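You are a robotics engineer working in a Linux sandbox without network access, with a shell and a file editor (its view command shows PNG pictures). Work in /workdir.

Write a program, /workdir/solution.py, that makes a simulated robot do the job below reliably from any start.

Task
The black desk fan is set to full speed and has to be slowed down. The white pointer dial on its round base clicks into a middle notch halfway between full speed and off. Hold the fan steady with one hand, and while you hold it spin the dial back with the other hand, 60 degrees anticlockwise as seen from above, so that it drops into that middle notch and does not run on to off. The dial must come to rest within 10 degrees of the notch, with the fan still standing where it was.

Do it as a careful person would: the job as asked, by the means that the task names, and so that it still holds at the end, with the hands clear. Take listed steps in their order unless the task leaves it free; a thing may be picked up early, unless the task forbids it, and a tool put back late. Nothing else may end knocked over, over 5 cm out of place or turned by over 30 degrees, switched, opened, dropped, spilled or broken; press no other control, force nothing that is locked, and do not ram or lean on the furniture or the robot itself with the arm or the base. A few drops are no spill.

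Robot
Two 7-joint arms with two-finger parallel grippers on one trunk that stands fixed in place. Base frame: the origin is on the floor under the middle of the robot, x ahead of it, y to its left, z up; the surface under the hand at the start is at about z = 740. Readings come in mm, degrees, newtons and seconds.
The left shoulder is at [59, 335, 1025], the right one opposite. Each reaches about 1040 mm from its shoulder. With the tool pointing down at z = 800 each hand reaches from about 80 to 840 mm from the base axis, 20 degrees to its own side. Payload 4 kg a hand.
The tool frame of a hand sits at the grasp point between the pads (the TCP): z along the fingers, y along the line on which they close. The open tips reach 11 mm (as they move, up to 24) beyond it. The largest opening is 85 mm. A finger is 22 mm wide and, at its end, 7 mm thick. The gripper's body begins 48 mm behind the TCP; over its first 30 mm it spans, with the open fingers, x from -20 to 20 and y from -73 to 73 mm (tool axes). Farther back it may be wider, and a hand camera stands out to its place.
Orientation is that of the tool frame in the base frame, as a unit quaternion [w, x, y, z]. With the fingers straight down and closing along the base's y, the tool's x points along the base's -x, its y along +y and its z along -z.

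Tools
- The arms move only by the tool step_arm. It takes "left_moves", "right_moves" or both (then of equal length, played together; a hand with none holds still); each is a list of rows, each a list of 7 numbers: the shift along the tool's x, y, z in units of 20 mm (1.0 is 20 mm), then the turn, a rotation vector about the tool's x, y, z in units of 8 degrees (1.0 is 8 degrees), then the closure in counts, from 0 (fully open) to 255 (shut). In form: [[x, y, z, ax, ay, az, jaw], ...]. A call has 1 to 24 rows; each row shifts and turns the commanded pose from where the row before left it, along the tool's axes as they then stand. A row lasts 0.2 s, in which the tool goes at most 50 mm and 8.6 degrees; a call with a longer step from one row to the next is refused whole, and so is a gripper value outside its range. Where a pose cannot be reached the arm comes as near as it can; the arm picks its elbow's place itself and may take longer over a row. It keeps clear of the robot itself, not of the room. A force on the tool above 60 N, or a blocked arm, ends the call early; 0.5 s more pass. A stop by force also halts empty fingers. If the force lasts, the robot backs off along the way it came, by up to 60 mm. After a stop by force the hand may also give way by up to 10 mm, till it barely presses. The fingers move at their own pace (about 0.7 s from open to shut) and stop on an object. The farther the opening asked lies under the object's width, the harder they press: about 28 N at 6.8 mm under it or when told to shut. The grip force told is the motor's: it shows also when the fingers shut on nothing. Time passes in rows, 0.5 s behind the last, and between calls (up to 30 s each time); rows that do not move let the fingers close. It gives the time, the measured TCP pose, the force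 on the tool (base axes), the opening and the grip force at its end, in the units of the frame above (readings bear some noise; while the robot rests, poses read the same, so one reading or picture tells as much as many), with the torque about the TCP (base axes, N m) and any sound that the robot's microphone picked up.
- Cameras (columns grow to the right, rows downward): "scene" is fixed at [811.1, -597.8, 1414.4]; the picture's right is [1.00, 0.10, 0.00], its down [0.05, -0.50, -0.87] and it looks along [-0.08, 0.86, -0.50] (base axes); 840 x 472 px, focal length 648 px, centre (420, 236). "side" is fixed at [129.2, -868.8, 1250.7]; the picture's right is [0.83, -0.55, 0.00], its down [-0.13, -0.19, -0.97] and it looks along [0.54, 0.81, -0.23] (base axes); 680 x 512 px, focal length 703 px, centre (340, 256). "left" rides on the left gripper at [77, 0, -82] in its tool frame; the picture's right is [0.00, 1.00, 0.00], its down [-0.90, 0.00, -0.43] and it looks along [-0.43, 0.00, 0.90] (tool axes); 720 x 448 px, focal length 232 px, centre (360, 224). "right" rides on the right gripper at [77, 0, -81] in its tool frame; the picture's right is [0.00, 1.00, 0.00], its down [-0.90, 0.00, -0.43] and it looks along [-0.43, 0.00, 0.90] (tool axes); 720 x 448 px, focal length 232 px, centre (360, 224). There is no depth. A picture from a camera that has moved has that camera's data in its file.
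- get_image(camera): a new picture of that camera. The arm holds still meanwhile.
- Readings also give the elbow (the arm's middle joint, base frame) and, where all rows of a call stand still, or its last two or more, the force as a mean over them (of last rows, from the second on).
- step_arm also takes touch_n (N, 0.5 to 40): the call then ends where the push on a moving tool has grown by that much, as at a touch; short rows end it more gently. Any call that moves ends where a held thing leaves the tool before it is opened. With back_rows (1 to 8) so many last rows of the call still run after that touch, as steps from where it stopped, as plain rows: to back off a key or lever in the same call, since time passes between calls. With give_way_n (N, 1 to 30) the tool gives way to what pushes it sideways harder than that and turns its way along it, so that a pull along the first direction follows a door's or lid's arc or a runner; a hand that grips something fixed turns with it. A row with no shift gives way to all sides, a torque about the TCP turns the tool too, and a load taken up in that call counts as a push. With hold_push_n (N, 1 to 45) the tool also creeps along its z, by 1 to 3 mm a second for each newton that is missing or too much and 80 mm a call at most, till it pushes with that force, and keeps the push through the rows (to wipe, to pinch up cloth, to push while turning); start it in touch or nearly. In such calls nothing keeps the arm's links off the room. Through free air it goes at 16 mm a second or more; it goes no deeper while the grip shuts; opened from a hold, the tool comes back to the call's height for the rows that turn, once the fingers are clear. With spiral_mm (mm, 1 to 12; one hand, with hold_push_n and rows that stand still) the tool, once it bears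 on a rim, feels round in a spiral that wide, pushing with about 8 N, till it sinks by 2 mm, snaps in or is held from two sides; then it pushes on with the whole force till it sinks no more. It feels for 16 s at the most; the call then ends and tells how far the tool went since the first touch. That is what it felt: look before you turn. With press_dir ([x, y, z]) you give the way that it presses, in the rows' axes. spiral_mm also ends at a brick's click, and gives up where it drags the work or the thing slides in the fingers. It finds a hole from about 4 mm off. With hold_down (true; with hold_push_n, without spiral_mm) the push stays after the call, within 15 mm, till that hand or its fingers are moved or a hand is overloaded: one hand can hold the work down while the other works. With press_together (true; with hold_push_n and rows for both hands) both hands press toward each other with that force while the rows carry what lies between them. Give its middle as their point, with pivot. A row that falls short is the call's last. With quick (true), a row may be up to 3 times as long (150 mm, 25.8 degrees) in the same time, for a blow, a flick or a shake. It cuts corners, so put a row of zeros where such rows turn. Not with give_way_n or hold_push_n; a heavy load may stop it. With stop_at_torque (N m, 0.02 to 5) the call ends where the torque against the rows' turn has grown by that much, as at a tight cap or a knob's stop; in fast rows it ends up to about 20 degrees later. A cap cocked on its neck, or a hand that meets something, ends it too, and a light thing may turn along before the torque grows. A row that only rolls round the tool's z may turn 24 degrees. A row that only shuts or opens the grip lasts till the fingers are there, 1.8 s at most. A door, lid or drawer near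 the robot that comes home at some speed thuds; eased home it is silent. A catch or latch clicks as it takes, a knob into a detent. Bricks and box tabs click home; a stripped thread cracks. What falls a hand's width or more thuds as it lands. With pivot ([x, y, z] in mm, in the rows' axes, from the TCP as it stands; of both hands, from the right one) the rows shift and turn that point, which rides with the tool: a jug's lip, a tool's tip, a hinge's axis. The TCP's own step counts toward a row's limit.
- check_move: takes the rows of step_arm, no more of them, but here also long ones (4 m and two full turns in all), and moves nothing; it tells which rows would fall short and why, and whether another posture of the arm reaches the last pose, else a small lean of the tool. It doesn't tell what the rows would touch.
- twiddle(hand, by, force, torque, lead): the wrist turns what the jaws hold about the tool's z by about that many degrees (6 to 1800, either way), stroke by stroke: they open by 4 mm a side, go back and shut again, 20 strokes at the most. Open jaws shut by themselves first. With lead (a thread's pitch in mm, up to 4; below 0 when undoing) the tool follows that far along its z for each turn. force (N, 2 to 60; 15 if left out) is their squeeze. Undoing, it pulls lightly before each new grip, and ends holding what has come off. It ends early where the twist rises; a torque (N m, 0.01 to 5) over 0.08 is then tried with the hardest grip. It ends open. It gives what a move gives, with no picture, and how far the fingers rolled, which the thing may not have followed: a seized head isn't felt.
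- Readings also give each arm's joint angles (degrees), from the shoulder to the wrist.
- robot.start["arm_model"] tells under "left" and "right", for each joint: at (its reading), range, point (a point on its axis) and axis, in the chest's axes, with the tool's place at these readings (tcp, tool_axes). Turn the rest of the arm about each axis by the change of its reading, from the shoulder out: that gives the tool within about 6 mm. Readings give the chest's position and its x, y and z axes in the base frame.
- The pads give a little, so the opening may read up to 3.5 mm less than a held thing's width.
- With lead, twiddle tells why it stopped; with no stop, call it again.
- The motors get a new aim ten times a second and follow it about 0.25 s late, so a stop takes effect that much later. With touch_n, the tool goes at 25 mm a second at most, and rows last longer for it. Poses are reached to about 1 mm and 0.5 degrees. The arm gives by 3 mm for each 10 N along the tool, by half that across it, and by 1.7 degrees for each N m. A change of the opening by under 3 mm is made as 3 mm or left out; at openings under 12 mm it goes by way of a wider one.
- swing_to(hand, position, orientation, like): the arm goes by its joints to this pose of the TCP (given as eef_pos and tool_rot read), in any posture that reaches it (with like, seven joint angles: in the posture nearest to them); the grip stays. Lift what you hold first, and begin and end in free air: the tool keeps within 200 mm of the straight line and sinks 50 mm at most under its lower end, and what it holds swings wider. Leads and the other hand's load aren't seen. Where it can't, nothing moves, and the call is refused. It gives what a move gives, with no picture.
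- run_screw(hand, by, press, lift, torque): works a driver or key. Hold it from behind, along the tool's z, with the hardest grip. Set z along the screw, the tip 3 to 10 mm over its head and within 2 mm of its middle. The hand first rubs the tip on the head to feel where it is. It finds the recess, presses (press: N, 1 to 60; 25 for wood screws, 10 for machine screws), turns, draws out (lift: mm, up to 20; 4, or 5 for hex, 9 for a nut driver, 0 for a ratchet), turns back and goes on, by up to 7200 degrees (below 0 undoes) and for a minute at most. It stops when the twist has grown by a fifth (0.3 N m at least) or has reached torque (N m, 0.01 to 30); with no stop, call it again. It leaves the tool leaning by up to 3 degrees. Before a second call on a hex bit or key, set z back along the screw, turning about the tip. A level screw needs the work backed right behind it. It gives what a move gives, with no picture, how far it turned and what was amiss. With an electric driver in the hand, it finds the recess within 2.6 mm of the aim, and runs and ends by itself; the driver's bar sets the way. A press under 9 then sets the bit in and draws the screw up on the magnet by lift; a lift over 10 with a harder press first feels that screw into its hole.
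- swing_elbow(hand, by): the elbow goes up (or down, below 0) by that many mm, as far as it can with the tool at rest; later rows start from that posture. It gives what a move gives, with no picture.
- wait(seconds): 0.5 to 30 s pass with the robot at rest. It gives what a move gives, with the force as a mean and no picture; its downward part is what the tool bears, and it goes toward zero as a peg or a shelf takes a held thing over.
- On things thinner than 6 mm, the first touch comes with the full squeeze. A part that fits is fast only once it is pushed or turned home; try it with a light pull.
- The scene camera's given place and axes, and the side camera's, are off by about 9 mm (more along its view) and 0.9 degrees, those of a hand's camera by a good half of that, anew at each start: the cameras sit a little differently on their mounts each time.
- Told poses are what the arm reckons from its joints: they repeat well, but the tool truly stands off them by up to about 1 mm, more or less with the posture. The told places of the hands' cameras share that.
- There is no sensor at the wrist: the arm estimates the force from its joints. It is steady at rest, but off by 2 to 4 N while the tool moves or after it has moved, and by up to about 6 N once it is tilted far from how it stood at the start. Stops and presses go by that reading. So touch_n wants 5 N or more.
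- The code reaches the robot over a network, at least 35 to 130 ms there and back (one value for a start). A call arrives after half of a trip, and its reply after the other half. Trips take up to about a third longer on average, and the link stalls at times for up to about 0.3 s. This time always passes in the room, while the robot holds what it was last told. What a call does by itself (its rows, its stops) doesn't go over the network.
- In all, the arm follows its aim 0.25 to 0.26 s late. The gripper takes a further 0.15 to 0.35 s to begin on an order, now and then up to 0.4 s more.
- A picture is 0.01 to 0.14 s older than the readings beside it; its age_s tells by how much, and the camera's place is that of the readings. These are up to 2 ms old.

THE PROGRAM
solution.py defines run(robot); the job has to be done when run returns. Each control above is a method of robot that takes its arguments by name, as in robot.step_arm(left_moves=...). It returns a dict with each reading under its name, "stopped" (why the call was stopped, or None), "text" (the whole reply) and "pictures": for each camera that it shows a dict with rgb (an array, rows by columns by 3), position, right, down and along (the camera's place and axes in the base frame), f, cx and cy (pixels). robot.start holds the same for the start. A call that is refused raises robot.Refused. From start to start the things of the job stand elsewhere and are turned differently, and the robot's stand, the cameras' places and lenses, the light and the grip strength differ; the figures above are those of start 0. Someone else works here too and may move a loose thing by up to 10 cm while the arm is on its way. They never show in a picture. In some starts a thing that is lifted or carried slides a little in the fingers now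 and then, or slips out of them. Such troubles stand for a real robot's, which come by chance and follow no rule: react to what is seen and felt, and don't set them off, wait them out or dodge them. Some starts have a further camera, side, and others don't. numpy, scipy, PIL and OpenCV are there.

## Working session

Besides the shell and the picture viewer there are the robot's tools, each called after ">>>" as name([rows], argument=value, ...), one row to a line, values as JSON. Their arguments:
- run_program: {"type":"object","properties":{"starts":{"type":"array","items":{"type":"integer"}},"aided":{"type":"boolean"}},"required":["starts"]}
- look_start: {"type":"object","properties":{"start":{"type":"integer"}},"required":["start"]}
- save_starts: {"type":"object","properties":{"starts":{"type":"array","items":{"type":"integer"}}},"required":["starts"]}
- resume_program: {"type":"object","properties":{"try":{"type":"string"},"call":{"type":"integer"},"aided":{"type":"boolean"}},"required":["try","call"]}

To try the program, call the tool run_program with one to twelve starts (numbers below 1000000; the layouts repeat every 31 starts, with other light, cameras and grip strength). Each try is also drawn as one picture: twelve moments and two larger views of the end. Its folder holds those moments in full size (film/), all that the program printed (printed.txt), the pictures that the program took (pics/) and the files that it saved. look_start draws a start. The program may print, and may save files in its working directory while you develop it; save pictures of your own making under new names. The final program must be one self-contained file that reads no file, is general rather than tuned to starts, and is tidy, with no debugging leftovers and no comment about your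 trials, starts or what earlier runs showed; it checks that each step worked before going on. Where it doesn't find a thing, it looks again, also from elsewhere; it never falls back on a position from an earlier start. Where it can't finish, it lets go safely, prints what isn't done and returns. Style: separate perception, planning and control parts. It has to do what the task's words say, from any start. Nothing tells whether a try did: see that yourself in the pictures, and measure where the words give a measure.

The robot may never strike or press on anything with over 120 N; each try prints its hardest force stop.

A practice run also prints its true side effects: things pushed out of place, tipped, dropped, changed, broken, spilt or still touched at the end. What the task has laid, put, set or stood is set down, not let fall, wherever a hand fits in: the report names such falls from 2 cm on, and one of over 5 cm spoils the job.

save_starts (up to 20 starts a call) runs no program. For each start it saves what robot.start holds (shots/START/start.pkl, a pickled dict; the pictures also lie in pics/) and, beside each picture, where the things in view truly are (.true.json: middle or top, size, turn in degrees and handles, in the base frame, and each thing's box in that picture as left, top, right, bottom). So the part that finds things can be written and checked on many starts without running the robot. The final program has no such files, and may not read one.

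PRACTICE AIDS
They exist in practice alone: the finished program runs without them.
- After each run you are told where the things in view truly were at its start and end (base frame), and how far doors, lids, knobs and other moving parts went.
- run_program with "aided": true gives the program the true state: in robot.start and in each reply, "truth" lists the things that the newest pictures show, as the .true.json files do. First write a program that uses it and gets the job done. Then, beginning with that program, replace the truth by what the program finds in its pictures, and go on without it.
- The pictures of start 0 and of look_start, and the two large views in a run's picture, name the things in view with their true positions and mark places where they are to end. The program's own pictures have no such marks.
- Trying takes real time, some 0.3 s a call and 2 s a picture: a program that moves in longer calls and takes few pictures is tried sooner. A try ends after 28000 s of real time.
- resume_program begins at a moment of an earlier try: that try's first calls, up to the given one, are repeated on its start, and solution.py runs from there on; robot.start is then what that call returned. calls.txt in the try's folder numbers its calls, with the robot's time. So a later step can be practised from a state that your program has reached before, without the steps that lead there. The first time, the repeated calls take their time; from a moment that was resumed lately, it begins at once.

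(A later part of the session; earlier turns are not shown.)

>>> run_program(starts=[331,332,333,334,335,336,337,338,339,340])

```text
start 331: the program ran to its end; ended at 123 s after 64 calls; force stops 0; side effects: none; picture: runs/018_start331/film.png
truly, at the start (base frame, mm): desk fan middle [727.0, 139.0, 939.0], turned -11.0 degrees; desk fan speed dial middle [714.0, 70.0, 787.0], turned to 120.0 degrees (shut 0.0, open 120.0); desk fan vanes middle [719.0, 98.0, 1005.0], turned to 47860.7 degrees (shut 0.0, open 180.0); rust-spotted fan vane middle [539.0, -330.0, 742.0], turned -89.0 degrees; dusty fan vane middle [403.0, -330.0, 742.0], turned -92.0 degrees; plain brown fan vane middle [660.0, -330.0, 742.0], turned -90.0 degrees; desk fan plug middle [937.0, -130.0, 930.0], turned -90.0 degrees; desk fan cord middle [903.0, 2.0, 794.0]
truly, at the end (base frame, mm): desk fan middle [727.0, 140.0, 939.0], turned -13.0 degrees; desk fan speed dial middle [712.0, 72.0, 787.0], turned to 60.1 degrees (shut 0.0, open 120.0); plain brown fan vane middle [660.0, -330.0, 742.0], turned -90.0 degrees; desk fan plug middle [937.0, -130.0, 930.0], turned -90.0 degrees; desk fan cord middle [903.0, 1.0, 794.0]; desk fan vanes middle [718.0, 100.0, 1005.0], turned to 539843.2 degrees (shut 0.0, open 180.0); rust-spotted fan vane middle [539.0, -330.0, 742.0], turned -89.0 degrees; dusty fan vane middle [403.0, -330.0, 742.0], turned -92.0 degrees
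truly, parts that move: desk fan speed dial turns from 0 (shut) to 120 (open) degrees: 120 at the start, 59.4 to 120 on the way, 60.1 at the end; desk fan vanes turns from 0 (shut) to 180 (open) degrees: 47860.7 at the start, 47860.7 to 539843 on the way, 539843 at the end
The dial is in the middle notch, the fan stands where it was, and the hands are clear.

start 332: the program ran to its end; ended at 128 s after 71 calls; force stops 0; side effects: none; picture: runs/018_start332/film.png
truly, at the start (base frame, mm): desk fan middle [860.0, 43.0, 939.0], turned -172.0 degrees; desk fan speed dial middle [850.0, 112.0, 787.0], turned to 120.0 degrees (shut 0.0, open 120.0); dusty fan vane middle [453.0, -380.0, 742.0], turned -92.0 degrees; rust-spotted fan vane middle [589.0, -380.0, 742.0], turned -89.0 degrees; plain brown fan vane middle [710.0, -380.0, 742.0], turned -90.0 degrees; desk fan vanes middle [854.0, 84.0, 1005.0], turned to 48872.4 degrees (shut 0.0, open 180.0); desk fan cord middle [867.0, -90.0, 794.0]
truly, at the end (base frame, mm): desk fan middle [860.0, 43.0, 939.0], turned -172.0 degrees; desk fan speed dial middle [850.0, 112.0, 787.0], turned to 60.1 degrees (shut 0.0, open 120.0); desk fan cord middle [867.0, -90.0, 794.0]; desk fan vanes middle [854.0, 84.0, 1005.0], turned to 527463.9 degrees (shut 0.0, open 180.0); desk fan plug middle [987.0, -180.0, 930.0], turned -90.0 degrees; plain brown fan vane middle [710.0, -380.0, 742.0], turned -90.0 degrees; rust-spotted fan vane middle [589.0, -380.0, 742.0], turned -89.0 degrees; dusty fan vane middle [453.0, -380.0, 742.0], turned -92.0 degrees
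truly, parts that move: desk fan speed dial turns from 0 (shut) to 120 (open) degrees: 120 at the start, 60.1 to 120 on the way, 60.1 at the end; desk fan vanes turns from 0 (shut) to 180 (open) degrees: 48872.4 at the start, 48872.4 to 527464 on the way, 527464 at the end
The dial is in the middle notch, the fan stands where it was, and the hands are clear.

start 333: the program ran to its end; ended at 120 s after 67 calls; force stops 0; side effects: none; picture: runs/018_start333/film.png
truly, at the start (base frame, mm): desk fan middle [794.0, 80.0, 939.0], turned -98.0 degrees; desk fan speed dial middle [724.0, 90.0, 787.0], turned to 120.0 degrees (shut 0.0, open 120.0); desk fan vanes middle [753.0, 86.0, 1005.0], turned to 47734.3 degrees (shut 0.0, open 180.0); dusty fan vane middle [503.0, -330.0, 742.0], turned -92.0 degrees; rust-spotted fan vane middle [639.0, -330.0, 742.0], turned -89.0 degrees
truly, at the end (base frame, mm): desk fan middle [791.0, 80.0, 939.0], turned -97.0 degrees; desk fan speed dial middle [722.0, 89.0, 787.0], turned to 59.9 degrees (shut 0.0, open 120.0); desk fan cord middle [920.0, -79.0, 782.0]; plain brown fan vane middle [760.0, -330.0, 742.0], turned -90.0 degrees; desk fan vanes middle [750.0, 86.0, 1005.0], turned to 514914.1 degrees (shut 0.0, open 180.0); rust-spotted fan vane middle [639.0, -330.0, 742.0], turned -89.0 degrees; desk fan plug middle [1037.0, -130.0, 930.0], turned -90.0 degrees; dusty fan vane middle [503.0, -330.0, 742.0], turned -92.0 degrees
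truly, parts that move: desk fan speed dial turns from 0 (shut) to 120 (open) degrees: 120 at the start, 59.7 to 120 on the way, 59.9 at the end; desk fan vanes turns from 0 (shut) to 180 (open) degrees: 47734.3 at the start, 47734.3 to 514914 on the way, 514914 at the end
The dial is in the middle notch, the fan stands where it was, and the hands are clear.

start 334: the program ran to its end; ended at 128 s after 70 calls; force stops 0; side effects: none; picture: runs/018_start334/film.png
truly, at the start (base frame, mm): desk fan middle [744.0, 145.0, 939.0], turned 12.0 degrees; desk fan speed dial middle [758.0, 76.0, 787.0], turned to 120.0 degrees (shut 0.0, open 120.0); desk fan vanes middle [752.0, 104.0, 1005.0], turned to 47818.6 degrees (shut 0.0, open 180.0); dusty fan vane middle [453.0, -330.0, 742.0], turned -92.0 degrees; rust-spotted fan vane middle [589.0, -330.0, 742.0], turned -89.0 degrees
truly, at the end (base frame, mm): desk fan middle [744.0, 145.0, 939.0], turned 11.0 degrees; desk fan speed dial middle [757.0, 76.0, 787.0], turned to 60.2 degrees (shut 0.0, open 120.0); plain brown fan vane middle [710.0, -330.0, 742.0], turned -90.0 degrees; rust-spotted fan vane middle [589.0, -330.0, 742.0], turned -89.0 degrees; desk fan cord middle [925.0, 22.0, 805.0]; desk fan plug middle [987.0, -130.0, 930.0], turned -90.0 degrees; desk fan vanes middle [752.0, 104.0, 1005.0], turned to 528917.4 degrees (shut 0.0, open 180.0); dusty fan vane middle [453.0, -330.0, 742.0], turned -92.0 degrees
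truly, parts that move: desk fan speed dial turns from 0 (shut) to 120 (open) degrees: 120 at the start, 60.2 to 120 on the way, 60.2 at the end; desk fan vanes turns from 0 (shut) to 180 (open) degrees: 47818.6 at the start, 47818.6 to 528917 on the way, 528917 at the end
The dial is in the middle notch, the fan stands where it was, and the hands are clear.

start 335: the program ran to its end; ended at 119 s after 66 calls; force stops 0; side effects: none; picture: runs/018_start335/film.png
truly, at the start (base frame, mm): desk fan middle [823.0, -8.0, 939.0], turned -170.0 degrees; desk fan speed dial middle [811.0, 62.0, 787.0], turned to 120.0 degrees (shut 0.0, open 120.0); desk fan vanes middle [816.0, 33.0, 1005.0], turned to 47312.7 degrees (shut 0.0, open 180.0); dusty fan vane middle [503.0, -380.0, 742.0], turned -92.0 degrees; rust-spotted fan vane middle [639.0, -380.0, 742.0], turned -89.0 degrees
truly, at the end (base frame, mm): desk fan middle [823.0, -8.0, 939.0], turned -171.0 degrees; desk fan speed dial middle [811.0, 61.0, 787.0], turned to 60.1 degrees (shut 0.0, open 120.0); desk fan cord middle [878.0, -111.0, 804.0]; plain brown fan vane middle [760.0, -380.0, 742.0], turned -90.0 degrees; rust-spotted fan vane middle [639.0, -380.0, 742.0], turned -89.0 degrees; desk fan vanes middle [816.0, 33.0, 1005.0], turned to 512468.7 degrees (shut 0.0, open 180.0); dusty fan vane middle [503.0, -380.0, 742.0], turned -92.0 degrees; desk fan plug middle [1037.0, -180.0, 930.0], turned -90.0 degrees
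truly, parts that move: desk fan speed dial turns from 0 (shut) to 120 (open) degrees: 120 at the start, 60.1 to 120 on the way, 60.1 at the end; desk fan vanes turns from 0 (shut) to 180 (open) degrees: 47312.7 at the start, 47312.7 to 512469 on the way, 512469 at the end
The dial is in the middle notch, the fan stands where it was, and the hands are clear.

start 336: the program ran to its end; ended at 124 s after 65 calls; force stops 0; side effects: none; picture: runs/018_start336/film.png
truly, at the start (base frame, mm): desk fan middle [765.0, 135.0, 939.0], turned -52.0 degrees; desk fan speed dial middle [710.0, 92.0, 787.0], turned to 120.0 degrees (shut 0.0, open 120.0); desk fan vanes middle [732.0, 109.0, 1005.0], turned to 48872.4 degrees (shut 0.0, open 180.0); dusty fan vane middle [503.0, -330.0, 742.0], turned -92.0 degrees; rust-spotted fan vane middle [639.0, -330.0, 742.0], turned -89.0 degrees
truly, at the end (base frame, mm): desk fan middle [765.0, 135.0, 939.0], turned -52.0 degrees; desk fan speed dial middle [710.0, 92.0, 787.0], turned to 60.0 degrees (shut 0.0, open 120.0); rust-spotted fan vane middle [639.0, -330.0, 742.0], turned -89.0 degrees; plain brown fan vane middle [760.0, -330.0, 742.0], turned -90.0 degrees; desk fan vanes middle [732.0, 109.0, 1005.0], turned to 543294.1 degrees (shut 0.0, open 180.0); dusty fan vane middle [503.0, -330.0, 742.0], turned -92.0 degrees; desk fan cord middle [949.0, -34.0, 785.0]; desk fan plug middle [1037.0, -130.0, 930.0], turned -90.0 degrees
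truly, parts that move: desk fan speed dial turns from 0 (shut) to 120 (open) degrees: 120 at the start, 59.9 to 120 on the way, 60 at the end; desk fan vanes turns from 0 (shut) to 180 (open) degrees: 48872.4 at the start, 48872.4 to 543294 on the way, 543294 at the end
The dial is in the middle notch, the fan stands where it was, and the hands are clear.

start 337: the program ran to its end; ended at 132 s after 71 calls; force stops 0; side effects: none; picture: runs/018_start337/film.png
truly, at the start (base frame, mm): desk fan middle [907.0, 25.0, 939.0], turned 164.0 degrees; desk fan speed dial middle [927.0, 92.0, 787.0], turned to 120.0 degrees (shut 0.0, open 120.0); dusty fan vane middle [503.0, -430.0, 742.0], turned -92.0 degrees; rust-spotted fan vane middle [639.0, -430.0, 742.0], turned -89.0 degrees
truly, at the end (base frame, mm): desk fan middle [907.0, 24.0, 939.0], turned 165.0 degrees; desk fan speed dial middle [926.0, 92.0, 787.0], turned to 59.8 degrees (shut 0.0, open 120.0); desk fan cord middle [914.0, -89.0, 820.0]; desk fan vanes middle [918.0, 64.0, 1005.0], turned to 535258.0 degrees (shut 0.0, open 180.0); desk fan plug middle [1037.0, -230.0, 930.0], turned -90.0 degrees; plain brown fan vane middle [760.0, -430.0, 742.0], turned -90.0 degrees; rust-spotted fan vane middle [639.0, -430.0, 742.0], turned -89.0 degrees; dusty fan vane middle [503.0, -430.0, 742.0], turned -92.0 degrees
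truly, parts that move: desk fan speed dial turns from 0 (shut) to 120 (open) degrees: 120 at the start, 59.5 to 120 on the way, 59.8 at the end; desk fan vanes turns from 0 (shut) to 180 (open) degrees: 240115 at the start, 240115 to 535258 on the way, 535258 at the end
The dial is in the middle notch, the fan stands where it was, and the hands are clear.

start 338: the program ran to its end; ended at 118 s after 65 calls; force stops 0; side effects: none; picture: runs/018_start338/film.png
truly, at the start (base frame, mm): desk fan middle [776.0, 89.0, 939.0], turned -69.0 degrees; desk fan speed dial middle [710.0, 64.0, 787.0], turned to 120.0 degrees (shut 0.0, open 120.0); desk fan vanes middle [737.0, 74.0, 1005.0], turned to 47692.1 degrees (shut 0.0, open 180.0); dusty fan vane middle [503.0, -380.0, 742.0], turned -92.0 degrees; rust-spotted fan vane middle [639.0, -380.0, 742.0], turned -89.0 degrees; plain brown fan vane middle [760.0, -380.0, 742.0], turned -90.0 degrees
truly, at the end (base frame, mm): desk fan middle [776.0, 89.0, 939.0], turned -70.0 degrees; desk fan speed dial middle [710.0, 64.0, 787.0], turned to 59.7 degrees (shut 0.0, open 120.0); desk fan vanes middle [737.0, 74.0, 1005.0], turned to 522413.9 degrees (shut 0.0, open 180.0); rust-spotted fan vane middle [639.0, -380.0, 742.0], turned -89.0 degrees; dusty fan vane middle [503.0, -380.0, 742.0], turned -92.0 degrees; plain brown fan vane middle [760.0, -380.0, 742.0], turned -90.0 degrees; desk fan cord middle [939.0, -92.0, 784.0]; desk fan plug middle [1037.0, -180.0, 930.0], turned -90.0 degrees
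truly, parts that move: desk fan speed dial turns from 0 (shut) to 120 (open) degrees: 120 at the start, 59.3 to 120 on the way, 59.7 at the end; desk fan vanes turns from 0 (shut) to 180 (open) degrees: 47692.1 at the start, 47692.1 to 522414 on the way, 522414 at the end
The dial is in the middle notch, the fan stands where it was, and the hands are clear.

start 339: the program ran to its end; ended at 127 s after 66 calls; force stops 0; side effects: none; picture: runs/018_start339/film.png
truly, at the start (base frame, mm): desk fan middle [586.0, 72.0, 939.0], turned -28.0 degrees; desk fan speed dial middle [553.0, 10.0, 787.0], turned to 120.0 degrees (shut 0.0, open 120.0); desk fan vanes middle [567.0, 36.0, 1005.0], turned to 48830.3 degrees (shut 0.0, open 180.0); dusty fan vane middle [403.0, -380.0, 742.0], turned -92.0 degrees; rust-spotted fan vane middle [539.0, -380.0, 742.0], turned -89.0 degrees; plain brown fan vane middle [660.0, -380.0, 742.0], turned -90.0 degrees
truly, at the end (base frame, mm): desk fan middle [586.0, 73.0, 939.0], turned -28.0 degrees; desk fan speed dial middle [553.0, 11.0, 787.0], turned to 60.3 degrees (shut 0.0, open 120.0); rust-spotted fan vane middle [539.0, -380.0, 742.0], turned -89.0 degrees; dusty fan vane middle [403.0, -380.0, 742.0], turned -92.0 degrees; plain brown fan vane middle [660.0, -380.0, 742.0], turned -90.0 degrees; desk fan vanes middle [567.0, 36.0, 1005.0], turned to 554586.2 degrees (shut 0.0, open 180.0); desk fan cord middle [813.0, -74.0, 798.0]; desk fan plug middle [937.0, -180.0, 930.0], turned -90.0 degrees
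truly, parts that move: desk fan speed dial turns from 0 (shut) to 120 (open) degrees: 120 at the start, 60.3 to 120 on the way, 60.3 at the end; desk fan vanes turns from 0 (shut) to 180 (open) degrees: 48830.3 at the start, 48830.3 to 554586 on the way, 554586 at the end
The dial is in the middle notch, the fan stands where it was, and the hands are clear.

start 340: the program ran to its end; ended at 128 s after 65 calls; force stops 0; side effects: none; picture: runs/018_start340/film.png
truly, at the start (base frame, mm): desk fan middle [714.0, 122.0, 939.0], turned -39.0 degrees; desk fan speed dial middle [670.0, 67.0, 787.0], turned to 120.0 degrees (shut 0.0, open 120.0); desk fan vanes middle [688.0, 89.0, 1005.0], turned to 47945.1 degrees (shut 0.0, open 180.0); rust-spotted fan vane middle [539.0, -330.0, 742.0], turned -89.0 degrees; dusty fan vane middle [403.0, -330.0, 742.0], turned -92.0 degrees; plain brown fan vane middle [660.0, -330.0, 742.0], turned -90.0 degrees; desk fan plug middle [937.0, -130.0, 930.0], turned -90.0 degrees
truly, at the end (base frame, mm): desk fan middle [713.0, 122.0, 939.0], turned -39.0 degrees; desk fan speed dial middle [669.0, 68.0, 787.0], turned to 59.7 degrees (shut 0.0, open 120.0); plain brown fan vane middle [660.0, -330.0, 742.0], turned -90.0 degrees; rust-spotted fan vane middle [539.0, -330.0, 742.0], turned -89.0 degrees; desk fan cord middle [889.0, -30.0, 782.0]; desk fan vanes middle [687.0, 90.0, 1005.0], turned to 561700.2 degrees (shut 0.0, open 180.0); desk fan plug middle [937.0, -130.0, 930.0], turned -90.0 degrees; dusty fan vane middle [403.0, -330.0, 742.0], turned -92.0 degrees
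truly, parts that move: desk fan speed dial turns from 0 (shut) to 120 (open) degrees: 120 at the start, 59.2 to 120 on the way, 59.7 at the end; desk fan vanes turns from 0 (shut) to 180 (open) degrees: 47945.1 at the start, 47945.1 to 561700 on the way, 561700 at the end
The dial is in the middle notch, the fan stands where it was, and the hands are clear.
```

View /workdir/runs/017_start326/film.png

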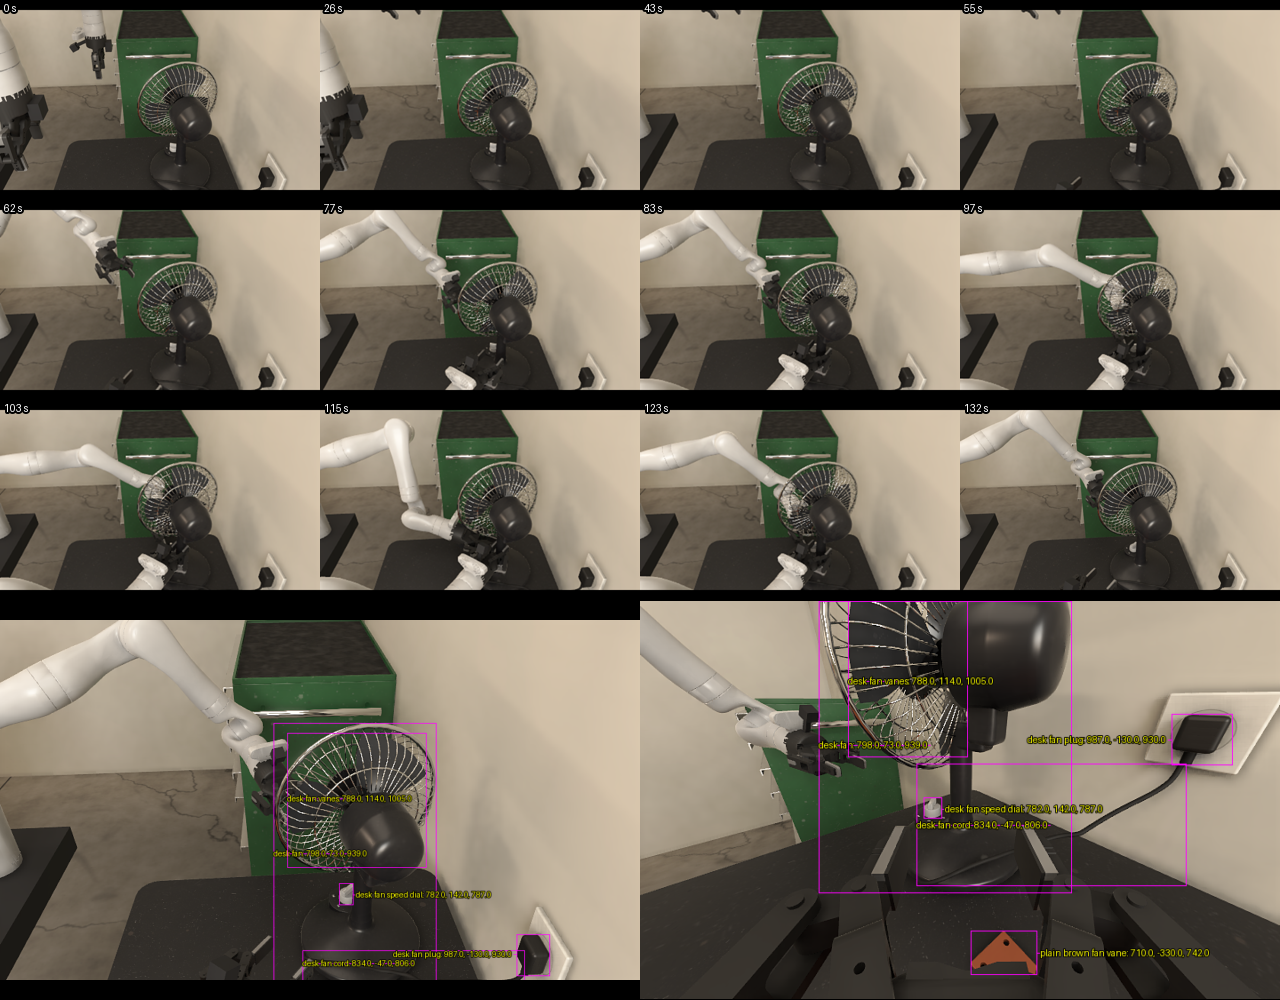

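```bash
cd /workdir && md5sum solution.py && grep -nE "open\(|truth|pickle|imwrite|\.save\(" solution.py; echo ---; cat runs/01[678]_start*/printed.txt | sort | uniq -c
```

```text
48d0d15781136506dddc65567fc869f4  solution.py
---
     31 The dial is in the middle notch, the fan stands where it was, and the hands are clear.
```

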